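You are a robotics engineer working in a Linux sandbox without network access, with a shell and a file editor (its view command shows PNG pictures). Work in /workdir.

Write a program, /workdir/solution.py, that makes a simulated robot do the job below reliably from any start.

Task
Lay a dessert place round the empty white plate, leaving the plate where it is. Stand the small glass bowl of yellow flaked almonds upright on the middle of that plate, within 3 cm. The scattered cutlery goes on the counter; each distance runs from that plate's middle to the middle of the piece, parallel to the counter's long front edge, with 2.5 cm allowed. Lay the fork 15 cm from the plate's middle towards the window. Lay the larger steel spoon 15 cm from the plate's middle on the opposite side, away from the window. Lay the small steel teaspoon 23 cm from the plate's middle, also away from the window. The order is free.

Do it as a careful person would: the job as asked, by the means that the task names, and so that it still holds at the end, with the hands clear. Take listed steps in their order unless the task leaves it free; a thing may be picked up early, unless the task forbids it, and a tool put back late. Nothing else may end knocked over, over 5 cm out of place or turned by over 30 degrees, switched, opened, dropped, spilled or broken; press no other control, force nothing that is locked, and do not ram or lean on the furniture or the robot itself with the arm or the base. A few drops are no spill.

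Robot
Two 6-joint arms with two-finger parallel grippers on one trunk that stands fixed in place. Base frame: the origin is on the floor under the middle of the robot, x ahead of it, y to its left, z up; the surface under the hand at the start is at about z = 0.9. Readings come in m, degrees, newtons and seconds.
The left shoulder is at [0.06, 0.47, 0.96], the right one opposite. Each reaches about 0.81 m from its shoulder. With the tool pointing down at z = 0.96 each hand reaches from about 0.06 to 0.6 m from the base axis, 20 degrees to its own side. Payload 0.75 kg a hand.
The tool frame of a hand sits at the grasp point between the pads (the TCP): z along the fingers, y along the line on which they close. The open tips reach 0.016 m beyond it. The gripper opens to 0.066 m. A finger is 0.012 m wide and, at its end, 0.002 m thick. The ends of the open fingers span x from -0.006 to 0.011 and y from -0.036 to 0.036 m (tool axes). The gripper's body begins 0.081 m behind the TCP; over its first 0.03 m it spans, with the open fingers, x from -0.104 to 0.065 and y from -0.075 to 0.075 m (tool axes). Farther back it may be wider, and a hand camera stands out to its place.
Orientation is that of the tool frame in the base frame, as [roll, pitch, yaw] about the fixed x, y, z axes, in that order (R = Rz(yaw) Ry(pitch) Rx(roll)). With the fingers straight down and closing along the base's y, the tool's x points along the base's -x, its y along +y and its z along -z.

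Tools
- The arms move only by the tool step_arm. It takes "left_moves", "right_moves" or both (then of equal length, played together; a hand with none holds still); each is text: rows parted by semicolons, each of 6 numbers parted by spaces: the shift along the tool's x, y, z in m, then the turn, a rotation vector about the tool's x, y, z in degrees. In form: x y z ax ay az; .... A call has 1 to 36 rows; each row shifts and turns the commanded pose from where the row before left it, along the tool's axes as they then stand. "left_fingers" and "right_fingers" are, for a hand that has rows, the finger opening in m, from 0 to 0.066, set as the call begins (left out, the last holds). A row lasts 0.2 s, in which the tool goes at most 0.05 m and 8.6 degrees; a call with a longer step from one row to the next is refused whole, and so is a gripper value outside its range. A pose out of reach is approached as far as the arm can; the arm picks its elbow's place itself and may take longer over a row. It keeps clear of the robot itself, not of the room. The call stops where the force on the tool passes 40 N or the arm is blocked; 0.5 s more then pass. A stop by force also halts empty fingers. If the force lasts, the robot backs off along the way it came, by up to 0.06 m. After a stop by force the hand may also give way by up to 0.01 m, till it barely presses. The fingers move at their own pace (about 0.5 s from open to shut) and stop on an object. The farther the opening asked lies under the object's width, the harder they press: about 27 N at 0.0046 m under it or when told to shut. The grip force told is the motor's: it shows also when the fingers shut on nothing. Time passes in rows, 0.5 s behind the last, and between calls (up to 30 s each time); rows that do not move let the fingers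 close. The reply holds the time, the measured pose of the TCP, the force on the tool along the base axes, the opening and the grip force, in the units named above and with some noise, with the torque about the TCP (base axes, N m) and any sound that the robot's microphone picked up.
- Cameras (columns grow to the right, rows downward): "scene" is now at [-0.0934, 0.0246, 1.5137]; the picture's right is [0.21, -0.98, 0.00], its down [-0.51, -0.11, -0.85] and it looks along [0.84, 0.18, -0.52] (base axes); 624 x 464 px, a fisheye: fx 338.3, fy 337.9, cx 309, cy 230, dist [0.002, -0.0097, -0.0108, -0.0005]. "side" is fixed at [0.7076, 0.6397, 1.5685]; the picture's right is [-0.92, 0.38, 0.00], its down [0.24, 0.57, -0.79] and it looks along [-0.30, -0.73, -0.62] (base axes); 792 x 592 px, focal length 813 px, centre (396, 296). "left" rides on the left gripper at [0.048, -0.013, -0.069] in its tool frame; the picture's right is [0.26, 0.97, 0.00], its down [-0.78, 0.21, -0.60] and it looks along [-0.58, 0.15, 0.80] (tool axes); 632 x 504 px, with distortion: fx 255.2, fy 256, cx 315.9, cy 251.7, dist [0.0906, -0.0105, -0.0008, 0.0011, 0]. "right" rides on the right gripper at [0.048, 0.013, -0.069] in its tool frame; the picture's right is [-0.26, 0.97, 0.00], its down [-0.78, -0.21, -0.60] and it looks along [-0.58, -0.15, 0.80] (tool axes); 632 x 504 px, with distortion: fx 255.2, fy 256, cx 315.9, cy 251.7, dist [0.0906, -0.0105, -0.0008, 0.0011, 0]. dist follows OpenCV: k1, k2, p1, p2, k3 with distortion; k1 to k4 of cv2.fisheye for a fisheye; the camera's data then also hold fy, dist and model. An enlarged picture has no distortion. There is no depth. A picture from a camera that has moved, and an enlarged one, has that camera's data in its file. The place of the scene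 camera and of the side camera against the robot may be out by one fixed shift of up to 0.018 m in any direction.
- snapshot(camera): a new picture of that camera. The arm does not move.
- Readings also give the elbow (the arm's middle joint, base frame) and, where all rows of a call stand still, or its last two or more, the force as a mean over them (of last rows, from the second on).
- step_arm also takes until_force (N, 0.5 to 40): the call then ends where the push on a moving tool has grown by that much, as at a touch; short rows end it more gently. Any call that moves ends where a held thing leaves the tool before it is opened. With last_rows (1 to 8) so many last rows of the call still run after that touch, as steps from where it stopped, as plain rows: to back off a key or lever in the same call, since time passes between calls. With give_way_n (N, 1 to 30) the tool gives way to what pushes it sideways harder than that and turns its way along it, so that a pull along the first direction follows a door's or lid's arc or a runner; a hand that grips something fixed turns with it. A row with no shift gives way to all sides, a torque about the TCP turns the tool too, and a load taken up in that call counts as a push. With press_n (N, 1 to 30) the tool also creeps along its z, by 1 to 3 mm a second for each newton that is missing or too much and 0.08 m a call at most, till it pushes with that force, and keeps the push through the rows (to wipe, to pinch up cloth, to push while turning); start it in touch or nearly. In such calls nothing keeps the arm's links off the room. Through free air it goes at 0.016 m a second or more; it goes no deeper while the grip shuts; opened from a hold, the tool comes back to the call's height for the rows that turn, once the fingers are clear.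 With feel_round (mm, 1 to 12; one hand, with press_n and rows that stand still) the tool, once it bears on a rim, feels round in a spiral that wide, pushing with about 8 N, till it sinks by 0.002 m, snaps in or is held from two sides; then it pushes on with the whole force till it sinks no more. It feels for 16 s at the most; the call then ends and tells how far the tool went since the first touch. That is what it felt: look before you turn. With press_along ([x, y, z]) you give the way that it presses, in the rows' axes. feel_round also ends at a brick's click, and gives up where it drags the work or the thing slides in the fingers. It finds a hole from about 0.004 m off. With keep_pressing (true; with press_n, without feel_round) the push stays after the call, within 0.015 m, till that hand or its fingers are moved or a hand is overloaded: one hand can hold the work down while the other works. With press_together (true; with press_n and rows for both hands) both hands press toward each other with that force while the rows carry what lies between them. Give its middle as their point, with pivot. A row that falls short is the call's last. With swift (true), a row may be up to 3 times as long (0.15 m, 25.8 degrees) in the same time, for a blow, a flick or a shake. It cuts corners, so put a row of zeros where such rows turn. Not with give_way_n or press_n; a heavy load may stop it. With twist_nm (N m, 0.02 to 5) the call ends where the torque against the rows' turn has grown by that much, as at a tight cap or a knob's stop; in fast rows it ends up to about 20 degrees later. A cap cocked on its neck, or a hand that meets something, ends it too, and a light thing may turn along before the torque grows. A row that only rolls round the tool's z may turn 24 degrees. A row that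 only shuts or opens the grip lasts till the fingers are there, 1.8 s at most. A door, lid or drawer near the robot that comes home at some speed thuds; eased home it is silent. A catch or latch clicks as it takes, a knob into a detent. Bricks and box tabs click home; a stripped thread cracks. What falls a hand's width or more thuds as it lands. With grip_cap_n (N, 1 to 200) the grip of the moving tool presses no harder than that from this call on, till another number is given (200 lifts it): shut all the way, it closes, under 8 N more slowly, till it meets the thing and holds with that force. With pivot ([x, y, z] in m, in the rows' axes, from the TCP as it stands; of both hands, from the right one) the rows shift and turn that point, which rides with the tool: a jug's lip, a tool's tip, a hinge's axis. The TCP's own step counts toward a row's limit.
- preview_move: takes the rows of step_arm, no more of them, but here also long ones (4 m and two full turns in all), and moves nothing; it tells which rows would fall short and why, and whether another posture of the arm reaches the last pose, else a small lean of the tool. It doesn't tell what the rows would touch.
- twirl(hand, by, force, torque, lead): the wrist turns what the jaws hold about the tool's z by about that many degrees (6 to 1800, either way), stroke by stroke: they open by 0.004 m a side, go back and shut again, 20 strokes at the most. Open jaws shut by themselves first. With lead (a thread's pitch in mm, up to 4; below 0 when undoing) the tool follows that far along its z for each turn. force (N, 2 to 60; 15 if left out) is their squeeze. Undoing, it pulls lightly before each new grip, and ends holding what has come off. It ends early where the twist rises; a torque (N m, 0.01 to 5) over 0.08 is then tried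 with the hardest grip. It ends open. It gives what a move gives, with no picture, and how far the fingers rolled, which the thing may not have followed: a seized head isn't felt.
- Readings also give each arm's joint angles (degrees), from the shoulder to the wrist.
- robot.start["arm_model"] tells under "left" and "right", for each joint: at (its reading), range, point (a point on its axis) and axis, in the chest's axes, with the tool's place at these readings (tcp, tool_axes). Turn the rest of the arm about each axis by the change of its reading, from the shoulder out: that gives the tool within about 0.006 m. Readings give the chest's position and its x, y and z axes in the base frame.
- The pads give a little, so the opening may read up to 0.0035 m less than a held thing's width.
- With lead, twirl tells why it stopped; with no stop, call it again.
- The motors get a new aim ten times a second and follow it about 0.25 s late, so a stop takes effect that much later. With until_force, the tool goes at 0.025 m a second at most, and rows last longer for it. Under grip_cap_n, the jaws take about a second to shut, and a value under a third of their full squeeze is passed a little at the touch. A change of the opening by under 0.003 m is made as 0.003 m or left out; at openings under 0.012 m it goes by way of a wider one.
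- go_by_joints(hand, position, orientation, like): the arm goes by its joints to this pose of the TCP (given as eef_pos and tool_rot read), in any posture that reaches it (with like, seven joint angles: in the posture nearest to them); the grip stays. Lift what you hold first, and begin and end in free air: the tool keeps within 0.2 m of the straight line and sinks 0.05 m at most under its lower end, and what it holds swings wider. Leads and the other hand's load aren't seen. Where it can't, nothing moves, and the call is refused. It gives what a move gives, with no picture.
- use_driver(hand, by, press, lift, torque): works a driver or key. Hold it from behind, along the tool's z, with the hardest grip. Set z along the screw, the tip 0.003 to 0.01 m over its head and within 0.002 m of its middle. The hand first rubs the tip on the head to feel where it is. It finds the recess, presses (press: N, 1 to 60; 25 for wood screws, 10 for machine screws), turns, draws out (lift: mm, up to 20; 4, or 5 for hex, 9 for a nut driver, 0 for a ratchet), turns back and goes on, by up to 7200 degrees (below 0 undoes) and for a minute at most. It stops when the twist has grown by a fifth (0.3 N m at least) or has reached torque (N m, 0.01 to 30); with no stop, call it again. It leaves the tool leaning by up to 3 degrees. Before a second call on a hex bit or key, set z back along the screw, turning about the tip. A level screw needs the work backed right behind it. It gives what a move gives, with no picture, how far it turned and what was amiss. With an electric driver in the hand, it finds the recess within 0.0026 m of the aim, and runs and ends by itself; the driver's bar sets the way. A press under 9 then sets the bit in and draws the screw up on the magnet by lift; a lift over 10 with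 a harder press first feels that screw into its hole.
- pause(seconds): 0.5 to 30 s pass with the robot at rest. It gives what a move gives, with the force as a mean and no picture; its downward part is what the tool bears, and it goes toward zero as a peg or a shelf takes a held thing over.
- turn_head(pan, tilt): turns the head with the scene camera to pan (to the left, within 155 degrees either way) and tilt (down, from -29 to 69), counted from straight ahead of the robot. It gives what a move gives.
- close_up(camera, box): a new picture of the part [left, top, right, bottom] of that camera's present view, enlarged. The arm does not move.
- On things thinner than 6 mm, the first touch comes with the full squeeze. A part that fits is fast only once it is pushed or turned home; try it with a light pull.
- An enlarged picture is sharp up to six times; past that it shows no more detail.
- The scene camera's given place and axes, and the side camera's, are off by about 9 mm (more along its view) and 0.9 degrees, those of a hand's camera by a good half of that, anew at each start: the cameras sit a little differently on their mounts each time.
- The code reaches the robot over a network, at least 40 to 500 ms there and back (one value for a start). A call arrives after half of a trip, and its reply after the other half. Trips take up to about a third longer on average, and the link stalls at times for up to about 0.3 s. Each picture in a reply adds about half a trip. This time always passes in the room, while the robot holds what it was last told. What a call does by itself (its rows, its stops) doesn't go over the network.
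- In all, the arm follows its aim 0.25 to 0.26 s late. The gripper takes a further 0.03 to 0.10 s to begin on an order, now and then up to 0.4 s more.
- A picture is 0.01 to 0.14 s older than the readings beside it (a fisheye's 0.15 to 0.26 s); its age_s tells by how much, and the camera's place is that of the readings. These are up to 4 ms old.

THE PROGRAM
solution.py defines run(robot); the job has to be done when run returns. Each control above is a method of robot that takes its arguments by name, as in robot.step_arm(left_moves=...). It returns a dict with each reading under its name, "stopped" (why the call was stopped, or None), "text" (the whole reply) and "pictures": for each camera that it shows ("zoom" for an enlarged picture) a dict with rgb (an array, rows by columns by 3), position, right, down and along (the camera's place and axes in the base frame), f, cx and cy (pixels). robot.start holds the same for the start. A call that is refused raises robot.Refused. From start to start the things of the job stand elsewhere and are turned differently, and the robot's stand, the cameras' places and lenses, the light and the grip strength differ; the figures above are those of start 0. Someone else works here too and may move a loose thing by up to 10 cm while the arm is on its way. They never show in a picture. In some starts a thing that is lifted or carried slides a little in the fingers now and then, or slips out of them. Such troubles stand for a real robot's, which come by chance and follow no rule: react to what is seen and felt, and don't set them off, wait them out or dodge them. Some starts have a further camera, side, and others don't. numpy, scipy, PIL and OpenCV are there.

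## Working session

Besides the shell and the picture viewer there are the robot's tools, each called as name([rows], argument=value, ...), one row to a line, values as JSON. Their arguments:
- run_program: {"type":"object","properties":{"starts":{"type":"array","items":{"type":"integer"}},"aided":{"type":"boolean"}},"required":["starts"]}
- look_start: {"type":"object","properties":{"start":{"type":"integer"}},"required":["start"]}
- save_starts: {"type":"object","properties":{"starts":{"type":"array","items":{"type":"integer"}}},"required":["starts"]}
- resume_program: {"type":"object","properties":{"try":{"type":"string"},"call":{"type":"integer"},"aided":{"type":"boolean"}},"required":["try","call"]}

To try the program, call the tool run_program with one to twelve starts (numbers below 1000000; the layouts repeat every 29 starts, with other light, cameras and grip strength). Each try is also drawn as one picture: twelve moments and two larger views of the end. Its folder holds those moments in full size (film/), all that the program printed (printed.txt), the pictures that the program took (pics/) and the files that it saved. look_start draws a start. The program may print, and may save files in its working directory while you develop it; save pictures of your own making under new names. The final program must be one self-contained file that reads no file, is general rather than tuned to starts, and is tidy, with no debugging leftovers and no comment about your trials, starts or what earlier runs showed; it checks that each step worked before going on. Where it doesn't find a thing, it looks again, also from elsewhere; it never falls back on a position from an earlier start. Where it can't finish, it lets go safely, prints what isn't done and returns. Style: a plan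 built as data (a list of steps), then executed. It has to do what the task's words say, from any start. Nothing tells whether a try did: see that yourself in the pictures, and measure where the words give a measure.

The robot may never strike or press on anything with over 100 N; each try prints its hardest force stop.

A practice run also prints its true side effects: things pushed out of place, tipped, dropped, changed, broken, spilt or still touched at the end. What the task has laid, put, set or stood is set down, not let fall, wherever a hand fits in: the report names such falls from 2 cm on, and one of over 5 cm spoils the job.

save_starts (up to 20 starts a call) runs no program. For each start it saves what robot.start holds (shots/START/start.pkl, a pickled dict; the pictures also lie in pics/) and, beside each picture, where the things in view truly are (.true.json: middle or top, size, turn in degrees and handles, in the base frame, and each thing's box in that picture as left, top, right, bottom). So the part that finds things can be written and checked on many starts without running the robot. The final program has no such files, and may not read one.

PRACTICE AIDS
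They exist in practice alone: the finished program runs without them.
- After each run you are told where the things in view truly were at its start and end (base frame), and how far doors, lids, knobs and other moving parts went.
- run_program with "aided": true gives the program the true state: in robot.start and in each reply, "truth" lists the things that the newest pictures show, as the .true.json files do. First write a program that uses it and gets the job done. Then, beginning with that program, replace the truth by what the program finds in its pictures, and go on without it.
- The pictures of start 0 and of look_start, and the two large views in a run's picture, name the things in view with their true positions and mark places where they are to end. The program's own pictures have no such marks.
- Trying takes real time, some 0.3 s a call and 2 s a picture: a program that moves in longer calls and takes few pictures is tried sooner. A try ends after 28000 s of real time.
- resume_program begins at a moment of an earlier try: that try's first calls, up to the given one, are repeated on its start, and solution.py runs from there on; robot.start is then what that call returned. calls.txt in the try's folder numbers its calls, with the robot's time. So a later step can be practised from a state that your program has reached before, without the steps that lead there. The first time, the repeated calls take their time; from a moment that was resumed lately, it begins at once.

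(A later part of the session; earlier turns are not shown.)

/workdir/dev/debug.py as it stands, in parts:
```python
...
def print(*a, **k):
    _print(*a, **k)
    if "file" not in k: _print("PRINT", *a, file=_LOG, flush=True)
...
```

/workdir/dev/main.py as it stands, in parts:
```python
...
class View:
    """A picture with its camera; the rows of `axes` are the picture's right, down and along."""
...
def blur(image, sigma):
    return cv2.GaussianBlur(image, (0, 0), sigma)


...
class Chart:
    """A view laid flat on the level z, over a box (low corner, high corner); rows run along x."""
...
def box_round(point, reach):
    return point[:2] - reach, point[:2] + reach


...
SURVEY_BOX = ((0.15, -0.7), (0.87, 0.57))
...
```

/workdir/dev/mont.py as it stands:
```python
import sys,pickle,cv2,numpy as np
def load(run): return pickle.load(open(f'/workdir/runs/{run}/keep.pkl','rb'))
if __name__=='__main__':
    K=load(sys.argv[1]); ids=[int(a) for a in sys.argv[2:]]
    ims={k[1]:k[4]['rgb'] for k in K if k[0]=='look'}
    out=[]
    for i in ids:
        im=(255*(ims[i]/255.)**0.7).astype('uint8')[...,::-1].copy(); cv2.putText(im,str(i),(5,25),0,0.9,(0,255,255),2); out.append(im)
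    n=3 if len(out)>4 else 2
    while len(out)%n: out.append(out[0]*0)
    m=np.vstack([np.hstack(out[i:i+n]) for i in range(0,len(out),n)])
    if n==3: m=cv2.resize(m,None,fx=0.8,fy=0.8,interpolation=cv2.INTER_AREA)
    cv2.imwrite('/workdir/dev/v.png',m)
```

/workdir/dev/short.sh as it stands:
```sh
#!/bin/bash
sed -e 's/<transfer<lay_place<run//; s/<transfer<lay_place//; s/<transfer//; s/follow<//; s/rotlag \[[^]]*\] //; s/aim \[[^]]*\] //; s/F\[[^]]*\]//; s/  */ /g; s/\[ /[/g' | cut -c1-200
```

run_program(starts=[7,9,0,3,15,16,17,24])

```text
start 7: the program ran to its end; ended at 318 s after 249 calls; force stops 0; side effects: none; picture: runs/011_start7/film.png
truly, at the start (base frame, m): smoked glass bowl middle [0.689, -0.309, 0.926], turned -90.0 degrees; side plate middle [0.542, 0.036, 0.91], turned -90.0 degrees; fork middle [0.275, -0.057, 0.911], turned -75.0 degrees; kitchen counter top [0.685, -0.5, 0.9], turned -90.0 degrees; spoon middle [0.414, -0.182, 0.909], turned 70.0 degrees; teaspoon middle [0.441, -0.359, 0.907], turned -30.0 degrees
truly, at the end (base frame, m): smoked glass bowl middle [0.551, 0.042, 0.933], turned -24.0 degrees; side plate middle [0.542, 0.036, 0.91], turned -90.0 degrees; fork middle [0.54, 0.185, 0.911], turned -2.0 degrees; kitchen counter top [0.685, -0.5, 0.9], turned -90.0 degrees; spoon middle [0.541, -0.111, 0.909], turned 0.0 degrees; teaspoon middle [0.542, -0.193, 0.907], turned -1.0 degrees; window handle middle [0.524, 0.678, 1.447], turned to 0.0 degrees (shut 0.0, open 90.0); banana middle [0.65, 0.52, 0.919], turned 0.0 degrees
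truly, parts that move: window handle turns from 0 (shut) to 90 (open) degrees: 0 at the start, 0 to 0 on the way, 0 at the end; top counter drawer slides from 0 (shut) to 475 (open) mm: 0 at the start, 0 to 0 on the way, 0 at the end; baking cupboard door turns from 0 (shut) to 108 (open) degrees: 0 at the start, 0 to 0 on the way, 0 at the end
bowl: right hand, to x 0.546, y 0.037
fork: left hand, to x 0.547, y 0.187
spoon: right hand, to x 0.546, y -0.113
teaspoon: right hand, to x 0.545, y -0.193
done: the place is laid

start 9: the program ran to its end; ended at 345 s after 250 calls; force stops 0; side effects: saffron box tipped; saffron box was pushed out of place; picture: runs/011_start9/film.png
truly, at the start (base frame, m): smoked glass bowl middle [0.689, -0.308, 0.926], turned -90.0 degrees; side plate middle [0.563, 0.063, 0.91], turned -90.0 degrees; fork middle [0.343, 0.036, 0.911], turned -75.0 degrees; kitchen counter top [0.685, -0.5, 0.9], turned -90.0 degrees; spoon middle [0.306, -0.18, 0.909], turned 70.0 degrees; teaspoon middle [0.494, -0.477, 0.907], turned -30.0 degrees
truly, at the end (base frame, m): smoked glass bowl middle [0.565, 0.067, 0.933], turned -90.0 degrees; side plate middle [0.563, 0.063, 0.91], turned -90.0 degrees; fork middle [0.567, 0.214, 0.911], turned 0.0 degrees; kitchen counter top [0.685, -0.5, 0.9], turned -90.0 degrees; spoon middle [0.565, -0.083, 0.909], turned 1.0 degrees; teaspoon middle [0.562, -0.168, 0.907], turned 0.0 degrees; top counter drawer middle [0.482, -0.5, 0.771], slid to 0.0 (shut 0.0, open 0.475); banana middle [0.65, 0.52, 0.919], turned 0.0 degrees; window handle middle [0.524, 0.679, 1.447], turned to 0.0 degrees (shut 0.0, open 90.0)
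truly, parts that move: window handle turns from 0 (shut) to 90 (open) degrees: 0 at the start, 0 to 0 on the way, 0 at the end; top counter drawer slides from 0 (shut) to 475 (open) mm: 0 at the start, 0 to 0 on the way, 0 at the end; baking cupboard door turns from 0 (shut) to 108 (open) degrees: 0 at the start, 0 to 0 on the way, 0 at the end
bowl: right hand, to x 0.563, y 0.060
fork: left hand, to x 0.563, y 0.210
spoon: right hand, to x 0.563, y -0.090
teaspoon: right hand, to x 0.563, y -0.170
done: the place is laid

start 0: the program ran to its end; ended at 362 s after 332 calls; force stops 0; side effects: none; picture: runs/011_start0/film.png
truly, at the start (base frame, m): smoked glass bowl middle [0.689, -0.208, 0.926], turned -90.0 degrees; side plate middle [0.539, 0.091, 0.91], turned -90.0 degrees; fork middle [0.298, 0.214, 0.911], turned -75.0 degrees; kitchen counter top [0.685, -0.4, 0.9], turned -90.0 degrees; spoon middle [0.299, -0.004, 0.909], turned 70.0 degrees; teaspoon middle [0.31, -0.285, 0.907], turned -30.0 degrees; top counter drawer middle [0.482, -0.4, 0.771], slid to 0.0 (shut 0.0, open 0.475); saffron box lid middle [0.697, -0.299, 0.93], turned -92.0 degrees; saffron box middle [0.696, -0.298, 0.925], turned -92.0 degrees
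truly, at the end (base frame, m): smoked glass bowl middle [0.547, 0.09, 0.933], turned -43.0 degrees; side plate middle [0.539, 0.091, 0.91], turned -90.0 degrees; fork middle [0.538, 0.241, 0.911], turned 0.0 degrees; kitchen counter top [0.685, -0.4, 0.9], turned -90.0 degrees; spoon middle [0.541, -0.058, 0.909], turned 0.0 degrees; teaspoon middle [0.54, -0.138, 0.907], turned 0.0 degrees; fluted glass bowl middle [0.659, -0.443, 0.928], turned -90.0 degrees; top counter drawer middle [0.482, -0.4, 0.771], slid to 0.0 (shut 0.0, open 0.475)
truly, parts that move: top counter drawer slides from 0 (shut) to 475 (open) mm: 0 at the start, 0 to 0 on the way, 0 at the end; baking cupboard door turns from 0 (shut) to 108 (open) degrees: 0 at the start, 0 to 0 on the way, 0 at the end; second counter drawer slides from 0 (shut) to 475 (open) mm: 0 at the start, 0 to 0 on the way, 0 at the end
bowl: right hand, to x 0.375, y -0.105
bowl: left hand, to x 0.541, y 0.094
fork: left hand, to x 0.541, y 0.244
setback: the left arm stopped: stopped in row 1 (left hand): the held thing left the tool; the commanded pose is now the measured one
fork: left hand, to x 0.541, y 0.244
spoon: right hand, to x 0.542, y -0.056
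teaspoon: right hand, to x 0.542, y -0.136
done: the place is laid

start 3: the program ran to its end; ended at 418 s after 338 calls; force stops 1, the hardest at 40 N; side effects: strawberry was pushed out of place; picture: runs/011_start3/film.png
truly, at the start (base frame, m): smoked glass bowl middle [0.689, -0.108, 0.926], turned -90.0 degrees; side plate middle [0.548, 0.263, 0.91], turned -90.0 degrees; fork middle [0.354, 0.292, 0.911], turned -75.0 degrees; kitchen counter top [0.685, -0.3, 0.9], turned -90.0 degrees; spoon middle [0.317, 0.036, 0.909], turned 70.0 degrees; teaspoon middle [0.497, -0.237, 0.907], turned -30.0 degrees; whisk middle [0.575, -0.63, 0.927], turned 86.0 degrees; wooden spoon middle [0.517, -0.87, 0.908], turned 92.0 degrees; hob heat dial middle [0.669, -0.88, 0.937], turned to 210.0 degrees (shut 210.0, open 0.0); fluted glass bowl middle [0.7, -0.475, 0.928], turned -83.0 degrees
truly, at the end (base frame, m): smoked glass bowl middle [0.55, 0.26, 0.933], turned -110.0 degrees; side plate middle [0.548, 0.263, 0.91], turned -90.0 degrees; fork middle [0.549, 0.413, 0.911], turned 0.0 degrees; kitchen counter top [0.685, -0.3, 0.9], turned -90.0 degrees; spoon middle [0.548, 0.113, 0.909], turned 1.0 degrees; teaspoon middle [0.551, 0.035, 0.907], turned 0.0 degrees; whisk middle [0.575, -0.63, 0.927], turned 86.0 degrees
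truly, parts that move: hob heat dial turns from 210 (shut) to 0 (open) degrees: 210 at the start, 210 to 210 on the way, 210 at the end; top counter drawer slides from 0 (shut) to 475 (open) mm: 0 at the start, 0 to 0 on the way, 0 at the end; baking cupboard door turns from 0 (shut) to 108 (open) degrees: 0 at the start, 0 to 0 on the way, 0 at the end
bowl: right hand, to x 0.410, y -0.035
setback: the right arm stopped: stopped in row 2 (right hand): the force on the tool passed its limit at 40 N (the readings are from after the stop); the commanded pose is now the measured one
bowl: right hand, to x 0.410, y -0.035
bowl: left hand, to x 0.547, y 0.264
fork: left hand, to x 0.547, y 0.414
spoon: left hand, to x 0.547, y 0.114
teaspoon: right hand, to x 0.547, y 0.034
done: the place is laid

start 15: the program ran to its end; ended at 385 s after 312 calls; force stops 0; side effects: none; picture: runs/011_start15/film.png
truly, at the start (base frame, m): smoked glass bowl middle [0.689, -0.208, 0.926], turned -90.0 degrees; side plate middle [0.549, 0.121, 0.91], turned -90.0 degrees; fork middle [0.352, 0.199, 0.911], turned -75.0 degrees; kitchen counter top [0.685, -0.4, 0.9], turned -90.0 degrees; spoon middle [0.331, -0.082, 0.909], turned 70.0 degrees; teaspoon middle [0.41, -0.334, 0.907], turned -30.0 degrees; whisk middle [0.575, -0.73, 0.927], turned 86.0 degrees; wooden spoon middle [0.517, -0.97, 0.908], turned 92.0 degrees; fluted glass bowl middle [0.7, -0.575, 0.928], turned -83.0 degrees
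truly, at the end (base frame, m): smoked glass bowl middle [0.555, 0.113, 0.933], turned -79.0 degrees; side plate middle [0.549, 0.121, 0.91], turned -90.0 degrees; fork middle [0.549, 0.271, 0.911], turned 0.0 degrees; kitchen counter top [0.685, -0.4, 0.9], turned -90.0 degrees; spoon middle [0.551, -0.027, 0.909], turned 1.0 degrees; teaspoon middle [0.55, -0.107, 0.907], turned 1.0 degrees; fluted glass bowl middle [0.659, -0.443, 0.928], turned -90.0 degrees
truly, parts that move: top counter drawer slides from 0 (shut) to 475 (open) mm: 0 at the start, 0 to 0 on the way, 0 at the end; baking cupboard door turns from 0 (shut) to 108 (open) degrees: 0 at the start, 0 to 0 on the way, 0 at the end; second counter drawer slides from 0 (shut) to 475 (open) mm: 0 at the start, 0 to 0 on the way, 0 at the end
bowl: right hand, to x 0.410, y -0.140
bowl: left hand, to x 0.551, y 0.122
fork: left hand, to x 0.551, y 0.272
spoon: right hand, to x 0.551, y -0.028
teaspoon: right hand, to x 0.551, y -0.108
done: the place is laid

start 16: the program ran to its end; ended at 341 s after 242 calls; force stops 0; side effects: none; picture: runs/011_start16/film.png
truly, at the start (base frame, m): smoked glass bowl middle [0.689, -0.209, 0.926], turned -90.0 degrees; side plate middle [0.522, 0.096, 0.91], turned -90.0 degrees; fork middle [0.353, 0.285, 0.911], turned -75.0 degrees; kitchen counter top [0.685, -0.4, 0.9], turned -90.0 degrees; spoon middle [0.427, -0.125, 0.909], turned 70.0 degrees; teaspoon middle [0.324, -0.311, 0.907], turned -30.0 degrees; whisk middle [0.575, -0.73, 0.927], turned 86.0 degrees; wooden spoon middle [0.517, -0.97, 0.908], turned 92.0 degrees; fluted glass bowl middle [0.7, -0.575, 0.928], turned -83.0 degrees
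truly, at the end (base frame, m): smoked glass bowl middle [0.534, 0.102, 0.933], turned -26.0 degrees; side plate middle [0.522, 0.096, 0.91], turned -90.0 degrees; fork middle [0.522, 0.246, 0.911], turned 0.0 degrees; kitchen counter top [0.685, -0.4, 0.9], turned -90.0 degrees; spoon middle [0.522, -0.052, 0.909], turned 1.0 degrees; teaspoon middle [0.52, -0.135, 0.907], turned 1.0 degrees; fluted glass bowl middle [0.659, -0.444, 0.928], turned -90.0 degrees; top counter drawer middle [0.482, -0.4, 0.771], slid to 0.0 (shut 0.0, open 0.475)
truly, parts that move: top counter drawer slides from 0 (shut) to 475 (open) mm: 0 at the start, 0 to 0 on the way, 0 at the end; baking cupboard door turns from 0 (shut) to 108 (open) degrees: 0 at the start, 0 to 0 on the way, 0 at the end; second counter drawer slides from 0 (shut) to 475 (open) mm: 0 at the start, 0 to 0 on the way, 0 at the end
bowl: right hand, to x 0.526, y 0.094
fork: left hand, to x 0.527, y 0.244
setback: the fork is not where it was
fork: left hand, to x 0.527, y 0.244
spoon: right hand, to x 0.525, y -0.056
teaspoon: right hand, to x 0.524, y -0.136
done: the place is laid

start 17: the program ran to its end; ended at 740 s after 446 calls; force stops 0; side effects: saffron box was pushed out of place; strawberry was pushed out of place; picture: runs/011_start17/film.png
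truly, at the start (base frame, m): smoked glass bowl middle [0.689, -0.308, 0.926], turned -90.0 degrees; side plate middle [0.59, 0.069, 0.91], turned -90.0 degrees; fork middle [0.373, 0.028, 0.911], turned -75.0 degrees; kitchen counter top [0.685, -0.5, 0.9], turned -90.0 degrees; spoon middle [0.309, -0.185, 0.909], turned 70.0 degrees; teaspoon middle [0.394, -0.491, 0.907], turned -30.0 degrees; whisk middle [0.575, -0.83, 0.927], turned 86.0 degrees; wooden spoon middle [0.517, -1.07, 0.908], turned 92.0 degrees
truly, at the end (base frame, m): smoked glass bowl middle [0.595, 0.071, 0.933], turned -52.0 degrees; side plate middle [0.59, 0.069, 0.91], turned -90.0 degrees; fork middle [0.588, 0.218, 0.911], turned -1.0 degrees; kitchen counter top [0.685, -0.5, 0.9], turned -90.0 degrees; spoon middle [0.593, -0.079, 0.909], turned 0.0 degrees; teaspoon middle [0.592, -0.158, 0.907], turned 0.0 degrees; saffron box lid middle [0.373, 0.129, 0.912], turned -81.0 degrees; saffron box middle [0.373, 0.129, 0.907], turned -81.0 degrees; top counter drawer middle [0.482, -0.5, 0.771], slid to 0.0 (shut 0.0, open 0.475); fluted glass bowl middle [0.659, -0.543, 0.928], turned -90.0 degrees
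truly, parts that move: top counter drawer slides from 0 (shut) to 475 (open) mm: 0 at the start, 0 to 0 on the way, 0 at the end; baking cupboard door turns from 0 (shut) to 108 (open) degrees: 0 at the start, 0 to 0 on the way, 0 at the end; second counter drawer slides from 0 (shut) to 475 (open) mm: 0 at the start, 0 to 0 on the way, 0 at the end
bowl: right hand, to x 0.340, y 0.210
setback: the bowl is not where it was
bowl: right hand, to x 0.340, y 0.210
setback: the bowl is not where it was
bowl: right hand, to x 0.340, y 0.210
setback: the bowl is not where it was
bowl: right hand, to x 0.340, y 0.210
setback: the bowl is not where it was
bowl: right hand, to x 0.340, y 0.210
setback: the bowl is not where it was
bowl: right hand, to x 0.340, y 0.210
bowl: left hand, to x 0.595, y 0.068
fork: left hand, to x 0.595, y 0.218
spoon: right hand, to x 0.595, y -0.082
setback: the right arm stopped: stopped in row 1 (right hand): the held thing left the tool; the commanded pose is now the measured one
spoon: right hand, to x 0.594, y -0.082
teaspoon: right hand, to x 0.594, y -0.162
done: the place is laid

start 24: the program ran to its end; ended at 360 s after 302 calls; force stops 0; side effects: none; picture: runs/011_start24/film.png
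truly, at the start (base frame, m): smoked glass bowl middle [0.689, -0.308, 0.926], turned -90.0 degrees; side plate middle [0.568, -0.06, 0.91], turned -90.0 degrees; fork middle [0.336, 0.095, 0.911], turned -75.0 degrees; kitchen counter top [0.685, -0.5, 0.9], turned -90.0 degrees; spoon middle [0.287, -0.173, 0.909], turned 70.0 degrees; teaspoon middle [0.355, -0.452, 0.907], turned -30.0 degrees; window handle middle [0.524, 0.679, 1.447], turned to 0.0 degrees (shut 0.0, open 90.0); banana middle [0.65, 0.52, 0.919], turned 0.0 degrees
truly, at the end (base frame, m): smoked glass bowl middle [0.575, -0.056, 0.933], turned -77.0 degrees; side plate middle [0.568, -0.06, 0.91], turned -90.0 degrees; fork middle [0.572, 0.088, 0.911], turned 1.0 degrees; kitchen counter top [0.685, -0.5, 0.9], turned -90.0 degrees; spoon middle [0.568, -0.211, 0.909], turned -2.0 degrees; teaspoon middle [0.569, -0.288, 0.907], turned 0.0 degrees; top counter drawer middle [0.482, -0.5, 0.771], slid to 0.0 (shut 0.0, open 0.475); banana middle [0.65, 0.52, 0.919], turned 0.0 degrees; fluted glass bowl middle [0.659, -0.543, 0.928], turned -90.0 degrees; window handle middle [0.524, 0.679, 1.447], turned to 0.0 degrees (shut 0.0, open 90.0)
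truly, parts that move: window handle turns from 0 (shut) to 90 (open) degrees: 0 at the start, 0 to 0 on the way, 0 at the end; top counter drawer slides from 0 (shut) to 475 (open) mm: 0 at the start, 0 to 0 on the way, 0 at the end; baking cupboard door turns from 0 (shut) to 108 (open) degrees: 0 at the start, 0 to 0 on the way, 0 at the end; second counter drawer slides from 0 (shut) to 475 (open) mm: 0 at the start, 0 to 0 on the way, 0 at the end
bowl: right hand, to x 0.571, y -0.058
fork: left hand, to x 0.571, y 0.092
setback: the left arm stopped: stopped in row 1 (left hand): the held thing left the tool; the commanded pose is now the measured one
fork: left hand, to x 0.571, y 0.092
setback: the fork is not where it was
fork: left hand, to x 0.571, y 0.092
spoon: right hand, to x 0.572, y -0.208
teaspoon: right hand, to x 0.572, y -0.288
done: the place is laid
```

```bash
cd /workdir; for s in 9 3; do echo == $s; head -32 runs/011_start$s/log.txt | dev/short.sh; done; echo == 17;  head -100 runs/011_start17/log.txt | dev/short.sh | grep -v "go<park"| cut -c1-170; python3 dev/mont.py 011_start9 3 4 5 6 7
```

```text
== 9
t5 l n15 go<park<photograph lag [2.6 0.4 -5. ] true [282.6 440.4 1155. ] rot [-1.3 0.1 -34.8] w66.0 g0 
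t8 r n9 go<park<photograph lag [-4.6 0.8 -3.4] true [275.4 -469.2 1156.6] rot [-0.6 0.5 25.1] w66.0 g0 
 MOUNT left 0.97 [3.2 0.8 1.5]
 MOUNT right 0.98 [1.3 -5.7 3.6]
SURVEY {'plate': [563.0, 60.0, 900.0, 0], 'bowl': [687.0, -313.0, 900.0, 0], 'fork': [341.0, 29.0, 900.0, -75], 'spoon': [304.0, -182.0, 900.0, 71], 'teaspoon': [492.0, -481.0, 900.0, -30]}
PRINT bowl: right hand, to x 0.563, y 0.060
t34 r n15 go<close_in<take lag [-1.1 -2.7 -8.5] true [666.3 -386.3 1057.5] rot [24.7 -33. -7.6] w66.0 g0 
 LOOK #3 close_in<take<execute n53 shift [-0.2 3.4 -6.6] turn [-6.5 0.2 3.6] true [666.1 -382.9 1050.9] 0.6s
t36 r n2 go<close_in<take lag [2.8 1.3 -26.7] true [666.7 -378.8 1014.3] rot [24.8 -31.8 -8.1] w66.0 g0 
 LOOK #4 close_in<take<execute n29 shift [-1.4 6.3 -7. ] turn [-6.5 0.2 4.3] true [665.5 -375.9 1013.9] 0.4s
 NEAR bowl (array([2.2, -0.8, 0. ]), 0.0)
t38 r n2 go<close_in<take lag [0.5 1.2 -15.7] true [671.8 -377.8 1015.5] rot [26.1 -34.4 -7.2] w66.0 g0 
 LOOK #5 close_in<take<execute n24 shift [-1.3 7. -7.9] turn [-6.5 0.1 4.4] true [671.9 -377.1 1014.6] 0.4s
 NEAR bowl (array([-0.8, -0.8, 0. ]), 0.0)
t41 r n3 go<close_in<take lag [-0.9 -2.6 -0.2] true [679.3 -377.4 996.7] rot [25.3 -35. -7.7] w40.0 g0 
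 LOOK #6 close_in<take<execute FAILED shift [-1.3 7. -7.9] turn [-6.5 0.1 4.4] true [679.3 -377.4 996.7] 0.3s
 NEAR bowl (array([-2.8, -0.8, 0. ]), 0.0)
t44 r n5 go<take lag [0.7 -1.6 2.9] true [682.2 -371.6 962. ] rot [25.2 -34. -7.9] w39.8 g0 
t45 r n2 go<settle<take lag [-0.9 1.7 11.3] true [686.9 -364.2 956.8] rot [25.7 -33.8 -7.7] w38.9 g0 
t46 r n2 go<settle<take lag [-1.8 2.9 -1.2] true [687.6 -366.3 936. ] rot [24.8 -32.3 -7.6] w39.6 g0 
t47 r n2 go<settle<take lag [-2.3 3.9 -13.2] true [687.9 -366.5 936.4] rot [25.2 -32.2 -7.8] w39.8 g0 
t48 r n2 go<settle<take lag [-2.8 4.5 -25.1] true [688. -366.9 936.6] rot [25.1 -32.4 -7.9] w39.8 g0 
t50 r n3 grip<take<execute lag [-2.1 1.2 -25. ] true [688.7 -370.2 936.7] rot [24.8 -32.6 -7.9] w4.6 g26 
 TAKEN bowl error [5.1 -7.6 7.9] dz -11.8 rot [0.6 0.7 0.2] w4.6
t52 r n3 nudge<rise<execute lag [-2.1 0.2 -40.4] true [688.7 -371.2 947.3] rot [24.2 -31.6 -8.2] w4.6 g26 
t53 r n2 nudge<rise<execute lag [-1.5 -0.2 -42.3] true [689.3 -371.6 960.8] rot [24.2 -31.5 -8.3] w4.6 g26 
t54 r n2 carry<execute lag [-0.7 -2.1 -39.6] true [688.9 -369.7 963.6] rot [24.1 -31.6 -8.4] w4.6 g26 
t55 r n2 carry<execute lag [2.2 -2.9 -35.3] true [687.5 -357.7 965.6] rot [24.5 -31.9 -8. ] w4.6 g26 
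t56 r n2 carry<execute lag [1.7 -2.4 -35. ] true [678.6 -339.5 962.1] rot [24. -31.7 -8.3] w4.6 g26 
t58 r n2 carry<execute lag [1.5 -2.9 -33.9] true [671.8 -318.4 963.6] rot [24. -31.9 -8.4] w4.6 g26 
t59 r n2 carry<execute lag [1.6 -2.3 -34. ] true [663.7 -291. 963.3] rot [24.5 -31.6 -8.4] w4.6 g26 
t60 r n2 carry<execute lag [-0.6 -0.5 -33.1] true [651.8 -260.2 965.1] rot [24.3 -32.3 -7.8] w4.6 g27 
== 3
t4 l n10 go<park<photograph lag [3.1 -0.2 -2. ] true [283.1 439.8 1158. ] rot [-0.6 0.3 -34.9] w65.9 g0 
t6 r n9 go<park<photograph lag [2.2 -0.4 -3.3] true [282.2 -470.4 1156.7] rot [-0.4 0.7 25. ] w65.9 g0 
 MOUNT left 0.97 [3.6 2.1 4.1]
 MOUNT right 0.99 [-1.7 -1.5 -0.3]
SURVEY {'plate': [547.0, 264.0, 900.0, 0], 'bowl': [686.0, -108.0, 900.0, 0], 'fork': [352.0, 290.0, 900.0, -75], 'spoon': [315.0, 39.0, 900.0, 71], 'teaspoon': [495.0, -235.0, 900.0, -30]}
PRINT bowl: right hand, to x 0.410, y -0.035
t32 r n18 go<close_in<take lag [-0.8 -1.2 -3.6] true [647.8 -169.9 1063. ] rot [16.4 -35.9 -15.5] w65.9 g0 
 LOOK #3 close_in<take<execute n40 shift [-2.7 5.7 3. ] turn [-6.3 -2.7 5.4] true [645.1 -164.2 1066. ] 0.5s
t34 r n3 go<close_in<take lag [0.4 1.9 -23.5] true [652. -166. 1013.4] rot [16.1 -34.4 -15.6] w65.9 g0 
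 LOOK #4 close_in<take<execute n25 shift [-2.2 6.4 2.9] turn [-6.1 -2.8 5.9] true [652.5 -165.3 1013.3] 0.5s
 NEAR bowl (array([0.2, -0.8, 0. ]), 0.0)
t36 r n2 go<close_in<take lag [-0.8 2.3 -14. ] true [659.5 -166.3 1014.6] rot [18.2 -35.6 -16.1] w65.9 g0 
 LOOK #5 close_in<take<execute n22 shift [-1.9 6.5 3.1] turn [-6.2 -2.7 5.7] true [659.8 -166.2 1014.8] 0.5s
 NEAR bowl (array([1.2, 0.3, 0. ]), 0.0)
t38 r n3 go<close_in<take lag [-2.2 0.5 -4.1] true [668.5 -165.7 991.5] rot [18.2 -36. -16.1] w39.9 g0 
 LOOK #6 close_in<take<execute FAILED shift [-1.9 6.5 3.1] turn [-6.2 -2.7 5.7] true [668.5 -165.7 991.5] 0.6s
 NEAR bowl (array([0.2, -0.8, 0. ]), 0.0)
t40 r n5 go<take lag [0.2 -0.8 -0.5] true [675.4 -165. 963. ] rot [17.4 -35.9 -15.9] w39.9 g0 
t42 r n3 go<settle<take lag [1.4 -1.4 9.2] true [682.6 -161.6 958.3] rot [17.9 -36.5 -15.8] w39.9 g0 
t43 r n2 go<settle<take lag [3. -1.6 18.5] true [683. -161.2 957.9] rot [17.7 -36.1 -15.4] w39.7 g0 
t44 r n2 go<settle<take lag [3.7 0.8 22.6] true [682. -158.6 952.7] rot [17.8 -35.8 -15.6] w39.5 g0 
t45 r n2 go<settle<take lag [2. 5. 23.9] true [679.7 -156.8 949.8] rot [17.8 -35.2 -15.9] w39.1 g0 
t46 r n3 grip<take<execute lag [1.2 4.4 17.6] true [678.9 -157.4 943.5] rot [17.4 -34.6 -16.3] w3.4 g29 
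 TAKEN bowl error [5.8 1.1 3.1] dz -5.1 rot [0.3 0.7 0.5] w3.4
t48 r n3 nudge<rise<execute lag [-2.2 0.9 -6. ] true [675.5 -160.9 945.9] rot [15.4 -32.8 -16.5] w3.2 g29 
t49 r n2 nudge<rise<execute lag [-1.6 -1. -9.7] true [676.1 -162.8 965.8] rot [15.1 -32.8 -16.6] w3.2 g29 
t50 r n2 carry<execute lag [1.3 -3.6 -28.5] true [673.4 -163.5 947.1] rot [14.2 -31.7 -16.3] w3.2 g29 
t51 r n2 carry<execute lag [0. 0. 0.] true [662.6 -156.4 958.9] rot [15.2 -30.7 -14.1] w3.2 g29 stopped in row 2 (right hand): the force on the tool passed its limit at 40 N (the readings are from aft
t52 r n2 carry<put_back lag [0.2 -1.3 -0.9] true [679.1 -158.7 968.6] rot [17.4 -34.1 -16. ] w3.2 g29 
t53 r n1 nudge<sink_to_touch<put_back lag [1.4 -0.5 1.7] true [680.3 -157.9 968.2] rot [17.6 -34.4 -15.9] w3.2 g29 
t54 r n1 nudge<sink_to_touch<put_back lag [3.1 -0.2 1.7] true [681.4 -158. 965.2] rot [17.8 -34.6 -15.9] w3.2 g29 
t55 r n1 nudge<sink_to_touch<put_back lag [3.1 -0.5 -4.9] true [680.2 -158.7 955.6] rot [17.3 -34.1 -16. ] w3.2 g29 
== 17
 MOUNT left 0.99 [-2.4 -1.2 -0.3]
 MOUNT right 0.99 [-3.7 -4.7 8.3]
SURVEY {'plate': [595.0, 68.0, 900.0, 0], 'bowl': [692.0, -312.0, 900.0, 0], 'fork': [374.0, 24.0, 900.0, -75], 'spoon': [310.0, -186.0, 900.0, 70], 'teaspoon': [397.0, -
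PRINT bowl: right hand, to x 0.340, y 0.210
t36 r n15 go<close_in<take lag [-3.9 -2.2 -4.3] true [663.1 -384.5 1062.1] rot [24.1 -33.9 -7.6] w66.0 g0 
 LOOK #3 close_in<take<execute FAILED shift [0. 0. 0.] turn [0. 0. 0.] true [663.1 -384.5 1062.1] 1.0s
t40 r n3 go<close_in<take lag [-0.8 0.2 0.2] true [670.9 -379.4 1037.1] rot [25.7 -33.9 -7.5] w66.0 g0 
 LOOK #4 close_in<take<execute FAILED shift [0. 0. 0.] turn [0. 0. 0.] true [670.9 -379.4 1037.1] 1.0s
 NEAR bowl None
t43 r n3 grip<let_go<execute lag [-0.8 0.1 -2.1] true [670.9 -379.5 1034.8] rot [25.7 -33.9 -7.4] w40.0 g0 
t45 r n5 nudge<rise<let_go lag [2.6 0.4 -30.6] true [659.7 -388.8 1051.3] rot [25.4 -31.6 -7.8] w40.0 g0 
t46 r n3 nudge<rise<let_go lag [4.1 1.9 -28.5] true [651.9 -393.4 1081.9] rot [25.4 -31.6 -7.8] w40.0 g0 
PRINT setback: the bowl is not where it was
SURVEY {'plate': [595.0, 68.0, 900.0, 0], 'bowl': [692.0, -312.0, 900.0, 0], 'fork': [374.0, 24.0, 900.0, -75], 'spoon': [310.0, -186.0, 900.0, 70], 'teaspoon': [397.0, -
PRINT bowl: right hand, to x 0.340, y 0.210
t74 r n15 go<close_in<take lag [-3.1 0.8 -6.2] true [662.9 -380.2 1058.3] rot [24.5 -33.8 -7.6] w66.0 g0 
 LOOK #5 close_in<take<execute FAILED shift [0. 0. 0.] turn [0. 0. 0.] true [662.9 -380.2 1058.3] 0.9s
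t77 r n2 go<close_in<take lag [-0.2 1.3 -0.8] true [670.7 -381.3 1038. ] rot [25.2 -34.1 -7.7] w66.0 g0 
 LOOK #6 close_in<take<execute FAILED shift [0. 0. 0.] turn [0. 0. 0.] true [670.7 -381.3 1038. ] 0.9s
 NEAR bowl None
t80 r n3 grip<let_go<execute lag [-0.4 1.2 -4.4] true [670.5 -381.4 1034.4] rot [25.1 -33.6 -7.7] w40.0 g0 
t82 r n5 nudge<rise<let_go lag [3.1 0.2 -29.9] true [659.5 -391.7 1053.9] rot [24.9 -31.1 -8.1] w40.0 g0 
t84 r n3 nudge<rise<let_go lag [4.5 2.2 -28. ] true [652.7 -395. 1081.3] rot [25. -31.3 -8.1] w40.0 g0 
PRINT setback: the bowl is not where it was
SURVEY {'plate': [595.0, 68.0, 900.0, 0], 'bowl': [691.0, -312.0, 900.0, 0], 'fork': [374.0, 23.0, 900.0, -75], 'spoon': [310.0, -186.0, 900.0, 70], 'teaspoon': [397.0, -
PRINT bowl: right hand, to x 0.340, y 0.210
t112 r n15 go<close_in<take lag [-2.1 -0.9 -6.9] true [662.3 -384.9 1057.7] rot [24.2 -33.7 -7.3] w66.0 g0 
 LOOK #7 close_in<take<execute FAILED shift [0. 0. 0.] turn [0. 0. 0.] true [662.3 -384.9 1057.7] 1.0s
t115 r n2 go<close_in<take lag [-0.1 -1.3 -0.2] true [668.8 -382.2 1039.3] rot [25.3 -34.1 -8. ] w66.0 g0 
 LOOK #8 close_in<take<execute FAILED shift [0. 0. 0.] turn [0. 0. 0.] true [668.8 -382.2 1039.3] 1.0s
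 NEAR bowl None
t119 r n3 grip<let_go<execute lag [0.3 -0.7 -2.4] true [669.2 -381.6 1037.1] rot [25.6 -34.1 -8. ] w40.0 g0 
t121 r n5 nudge<rise<let_go lag [3.4 1. -30.4] true [657.5 -389.3 1054.1] rot [25.5 -31.7 -8.4] w40.0 g0 
t122 r n3 nudge<rise<let_go lag [4.5 1.4 -29.5] true [649.4 -394.8 1083. ] rot [25.4 -31.8 -8.3] w40.0 g0 
PRINT setback: the bowl is not where it was
SURVEY {'plate': [595.0, 68.0, 900.0, 0], 'bowl': [692.0, -312.0, 900.0, 0], 'fork': [374.0, 23.0, 900.0, -75], 'spoon': [310.0, -186.0, 900.0, 70], 'teaspoon': [397.0, -
PRINT bowl: right hand, to x 0.340, y 0.210
t150 r n15 go<close_in<take lag [-2.5 -3.5 -4.7] true [662.3 -384.2 1060.5] rot [24.2 -33.6 -7.4] w66.0 g0 
 LOOK #9 close_in<take<execute FAILED shift [0. 0. 0.] turn [0. 0. 0.] true [662.3 -384.2 1060.5] 0.9s
t153 r n2 go<close_in<take lag [-0.9 -3.2 0.9] true [669.4 -381.5 1038.2] rot [25.3 -34.1 -8.1] w66.0 g0 
 LOOK #10 close_in<take<execute FAILED shift [0. 0. 0.] turn [0. 0. 0.] true [669.4 -381.5 1038.2] 1.0s
 NEAR bowl None
t156 r n3 grip<let_go<execute lag [-0.5 -2.5 -1.3] true [669.8 -380.8 1036. ] rot [25.5 -34.1 -8.1] w40.0 g0 
t158 r n5 nudge<rise<let_go lag [3.2 0.9 -29.3] true [658.7 -386.9 1053. ] rot [25.1 -31.6 -8.4] w40.0 g0 
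t160 r n3 nudge<rise<let_go lag [4.9 0.7 -28. ] true [651.2 -392.9 1082.3] rot [25.2 -31.6 -8.4] w40.0 g0 
PRINT setback: the bowl is not where it was
SURVEY {'plate': [595.0, 68.0, 900.0, 0], 'bowl': [692.0, -312.0, 900.0, 0], 'fork': [374.0, 24.0, 900.0, -75], 'spoon': [310.0, -186.0, 900.0, 70], 'teaspoon': [397.0, -
PRINT bowl: right hand, to x 0.340, y 0.210
t188 r n15 go<close_in<take lag [-2.4 -1.1 -4.6] true [661.6 -383.4 1060.3] rot [23.8 -33.8 -7.6] w66.0 g0 
 LOOK #11 close_in<take<execute FAILED shift [0. 0. 0.] turn [0. 0. 0.] true [661.6 -383.4 1060.3] 1.0s
t190 r n2 go<close_in<take lag [-0. -0.2 0. ] true [670.2 -380.9 1037.2] rot [25.4 -33.9 -7.8] w66.0 g0 
 LOOK #12 close_in<take<execute FAILED shift [0. 0. 0.] turn [0. 0. 0.] true [670.2 -380.9 1037.2] 1.0s
 NEAR bowl None
t194 r n3 grip<let_go<execute lag [0.1 -0.4 -2.5] true [670.3 -381.1 1034.7] rot [25.7 -33.9 -7.7] w40.0 g0 
t196 r n5 nudge<rise<let_go lag [3.9 1.4 -29.7] true [659.5 -388.9 1052.5] rot [25.5 -31.6 -8.3] w40.0 g0 
t198 r n3 nudge<rise<let_go lag [4.7 2. -28.4] true [651.4 -394. 1081. ] rot [25.5 -31.7 -8.3] w40.0 g0 
PRINT setback: the bowl is not where it was
SURVEY {'plate': [595.0, 68.0, 900.0, 0], 'bowl': [692.0, -312.0, 900.0, 0], 'fork': [374.0, 24.0, 900.0, -75], 'spoon': [310.0, -186.0, 900.0, 70], 'teaspoon': [397.0, -
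PRINT bowl: right hand, to x 0.340, y 0.210
t225 r n15 go<close_in<take lag [-2.1 -1.8 -6.7] true [663.7 -385.8 1058.4] rot [24. -33.8 -7.7] w66.0 g0 
 LOOK #13 close_in<take<execute n22 shift [1.8 -2.7 2.5] turn [1.1 -0.1 -1.9] true [665.5 -388.5 1060.9] 0.5s
t228 r n2 go<close_in<take lag [0.8 -2.3 -0.2] true [670.7 -382.3 1039.1] rot [25.6 -33.8 -7.7] w66.0 g0 
 LOOK #14 close_in<take<execute n26 shift [1.4 -3.3 3.5] turn [0.9 0.2 -1.9] true [670.3 -382.9 1040.1] 0.4s
 NEAR bowl (array([-1.8, -2.8, 0. ]), 0.0)
t231 r n3 go<close_in<take lag [-0. -3.5 -2.4] true [674.2 -379.9 1002.3] rot [25.2 -33.6 -7.7] w66.0 g0 
 LOOK #15 close_in<take<execute FAILED shift [1.4 -3.3 3.5] turn [0.9 0.2 -1.9] true [674.2 -379.9 1002.3] 0.8s
 NEAR bowl (array([0.2, 0.2, 0. ]), 0.0)
t234 r n2 go<close_in<take lag [-2.7 -3.3 -6. ] true [680.1 -373.5 977.5] rot [25. -32.8 -7.9] w40.0 g0 
 LOOK #16 close_in<take<execute FAILED shift [1.4 -3.3 3.5] turn [0.9 0.2 -1.9] true [680.1 -373.5 977.5] 0.3s
 NEAR bowl (array([3.2, 4.2, 0. ]), 0.0)
t237 r n3 go<take lag [-1.4 -4.1 -0.8] true [689.9 -368.4 964.1] rot [25.5 -33.9 -7.4] w40.0 g0 
t238 r n3 go<settle<take lag [2.4 -6.6 13.2] true [700.3 -365.1 962.5] rot [25.3 -35.3 -7.9] w39.4 g0 
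t240 r n2 go<settle<take lag [4. -2.6 19.8] true [698.1 -358.6 955.1] rot [25.7 -34. -7.8] w38.7 g0 
t241 r n2 go<settle<take lag [4.7 2.7 24.8] true [697.2 -357.3 953.4] rot [25.8 -33.9 -7.2] w38.4 g0 
t242 r n2 go<settle<take lag [4.5 7.9 27.6] true [696.2 -357.3 951.3] rot [25.8 -33.6 -7.3] w38.1 g0 
t244 r n3 grip<take<execute lag [4.3 1.2 18.2] true [696. -364. 941.9] rot [24.8 -32.7 -7.6] w3.1 g26 
 TAKEN bowl error [3.3 -4.2 4.1] dz -6.6 rot [0.5 0.7 -0. ] w3.1
t246 r n3 nudge<rise<execute lag [1.5 1.1 -3.1] true [693.2 -364.1 946.6] rot [24.3 -30.9 -7.8] w3.1 g26 
t247 r n2 nudge<rise<execute lag [-1.5 -0.4 -17. ] true [690.2 -365.6 954. ] rot [23.8 -29.2 -8.1] w3.1 g26 
t248 r n2 nudge<rise<execute lag [-0.9 -0.8 -21.9] true [690.8 -366. 963. ] rot [23.8 -28.9 -8.3] w3.1 g26 
t250 r n2 carry<execute lag [0.4 -3.1 -21.6] true [690.8 -366.1 963.3] rot [23.8 -28.9 -8.3] w3.1 g26 
t251 r n2 carry<execute lag [0.3 -3.3 -32.5] true [685.3 -357.6 952.2] rot [23.9 -27.7 -8. ] w3.1 g26 
t253 r n2 carry<execute lag [0.9 -2. -34.7] true [679.6 -345.9 961.1] rot [23.8 -28.9 -7.7] w3.1 g26 
t254 r n2 carry<execute lag [1.2 -1.9 -34.3] true [670.7 -333.4 963.8] rot [24.1 -28.8 -6.9] w3.1 g26 
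t256 r n2 carry<execute lag [1.5 -2. -33.9] true [660.1 -316.7 964. ] rot [24.1 -28.7 -6.3] w3.1 g26 
t257 r n2 carry<execute lag [0.9 -3.4 -33.3] true [646.9 -298.2 964.5] rot [24.5 -28.7 -5.6] w3.1 g26 
t258 r n2 carry<execute lag [0.9 -3.1 -32.8] true [633.6 -274.4 964.6] rot [24.9 -28.7 -4.9] w3.1 g26 
t260 r n2 carry<execute lag [0.5 -2.1 -33. ] true [617.9 -249.4 964.3] rot [25. -28.4 -4.3] w3.1 g26 
```

View /workdir/dev/v.png

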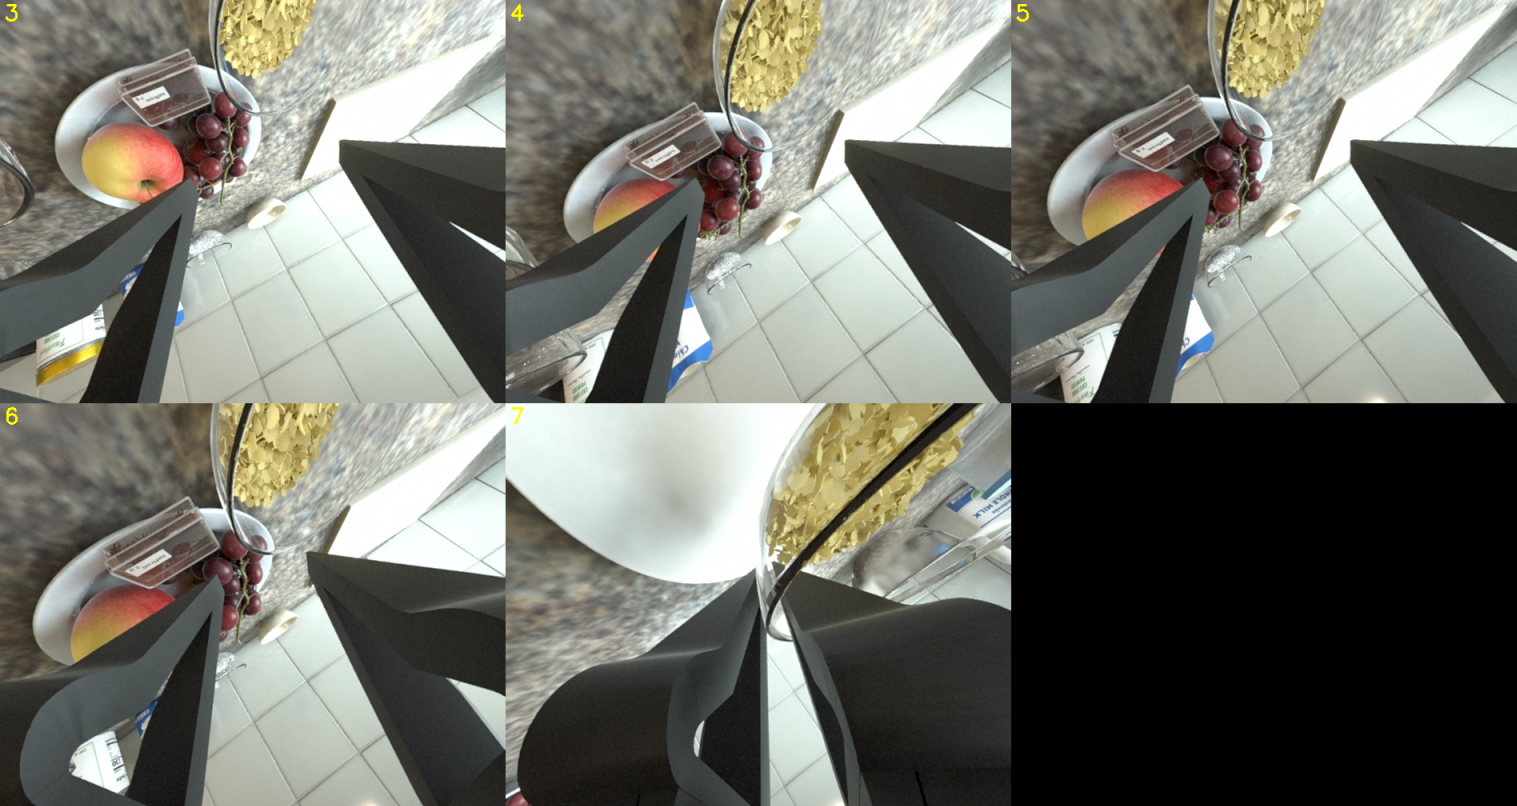

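```bash
cd /workdir/dev; cat > surv.py <<'E'
import sys,pickle,glob; sys.path.insert(0,'/workdir/dev')
from main import *
def surveys(pat,first=True):
    for d in sorted(glob.glob(f'/workdir/runs/{pat}/keep.pkl')):
        for k in pickle.load(open(d,'rb')):
            if k[0]=='survey':
                v=dict(k[1]); v['rgb']=cv2.imdecode(v['rgb'],1); yield d.split('/')[-2],View(**v),k[2],k[3]
                if first: break
E
cat > t27.py <<'E'
from surv import *
out=[]
for n,v,pl,fr in list(surveys('011*'))[:8]:
    c=Chart(v,box_round(pl['bowl'][:3,3]+[0.03,-0.02,0],0.2),0.001); im=c.rgb[::-1,::-1].copy(); cv2.putText(im,n,(5,20),0,0.6,(255,255,0),2); out.append(im)
cv2.imwrite('v.png',np.vstack([np.hstack(out[:4]),np.hstack(out[4:])])[...,::-1])
E
python3 t27.py
```

```text
(no output)
```

View /workdir/dev/v.png

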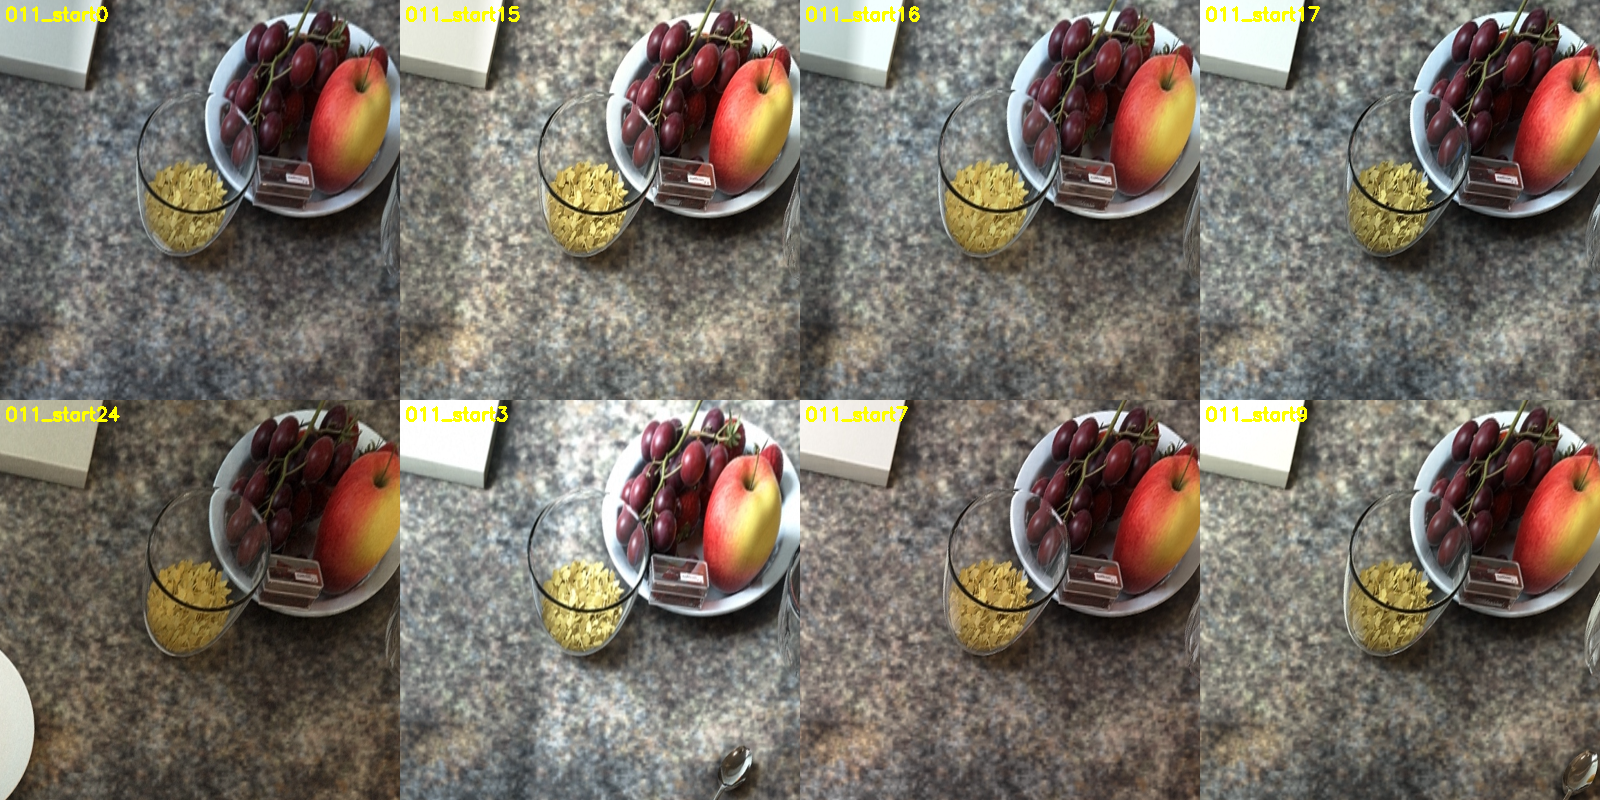

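```bash
cd /workdir/dev; cat > t28.py <<'E'
from surv import *
import time
def feats(view):
    c=Chart(view,SURVEY_BOX,0.001)
    logs=np.log(c.rgb.astype(np.float32)+12); tint=blur(logs-logs.mean(2,keepdims=True),2.5)
    tint=np.linalg.norm(tint-np.median(tint[c.seen],0),axis=2)
    band=blur(np.abs(blur(c.shade,1)-blur(c.shade,3)),4); band/=np.median(band[c.seen])
    dx,dy=(cv2.Sobel(blur(c.shade,0.7),-1,*o) for o in ((0,1),(1,0)))
    coh=np.hypot(blur(dx*dx-dy*dy,4),blur(2*dx*dy,4)); coh=np.sqrt(coh/np.median(blur(dx*dx+dy*dy,4)[c.seen]))
    return c,tint,band,coh
if __name__=='__main__':
    out=[]
    for n,v,pl,fr in [s for s in surveys('011*') if s[0][9:] in sys.argv[1:]]:
        t=time.time(); c,tint,band,coh=feats(v); print(time.time()-t)
        m=np.dstack([tint>0.25,band<0.4,coh>1.7])
        im=c.rgb//2+m.astype('uint8')*127; out.append(cv2.resize(im[::-1,::-1],None,fx=.63,fy=.63,interpolation=cv2.INTER_AREA))
    cv2.imwrite('v.png',np.vstack([np.hstack(out[i:i+2]) for i in range(0,len(out),2)])[...,::-1])
E
python3 t28.py 0 24 3 17
```

```text
0.24448060989379883
0.20776748657226562
0.22690558433532715
0.1876373291015625
```

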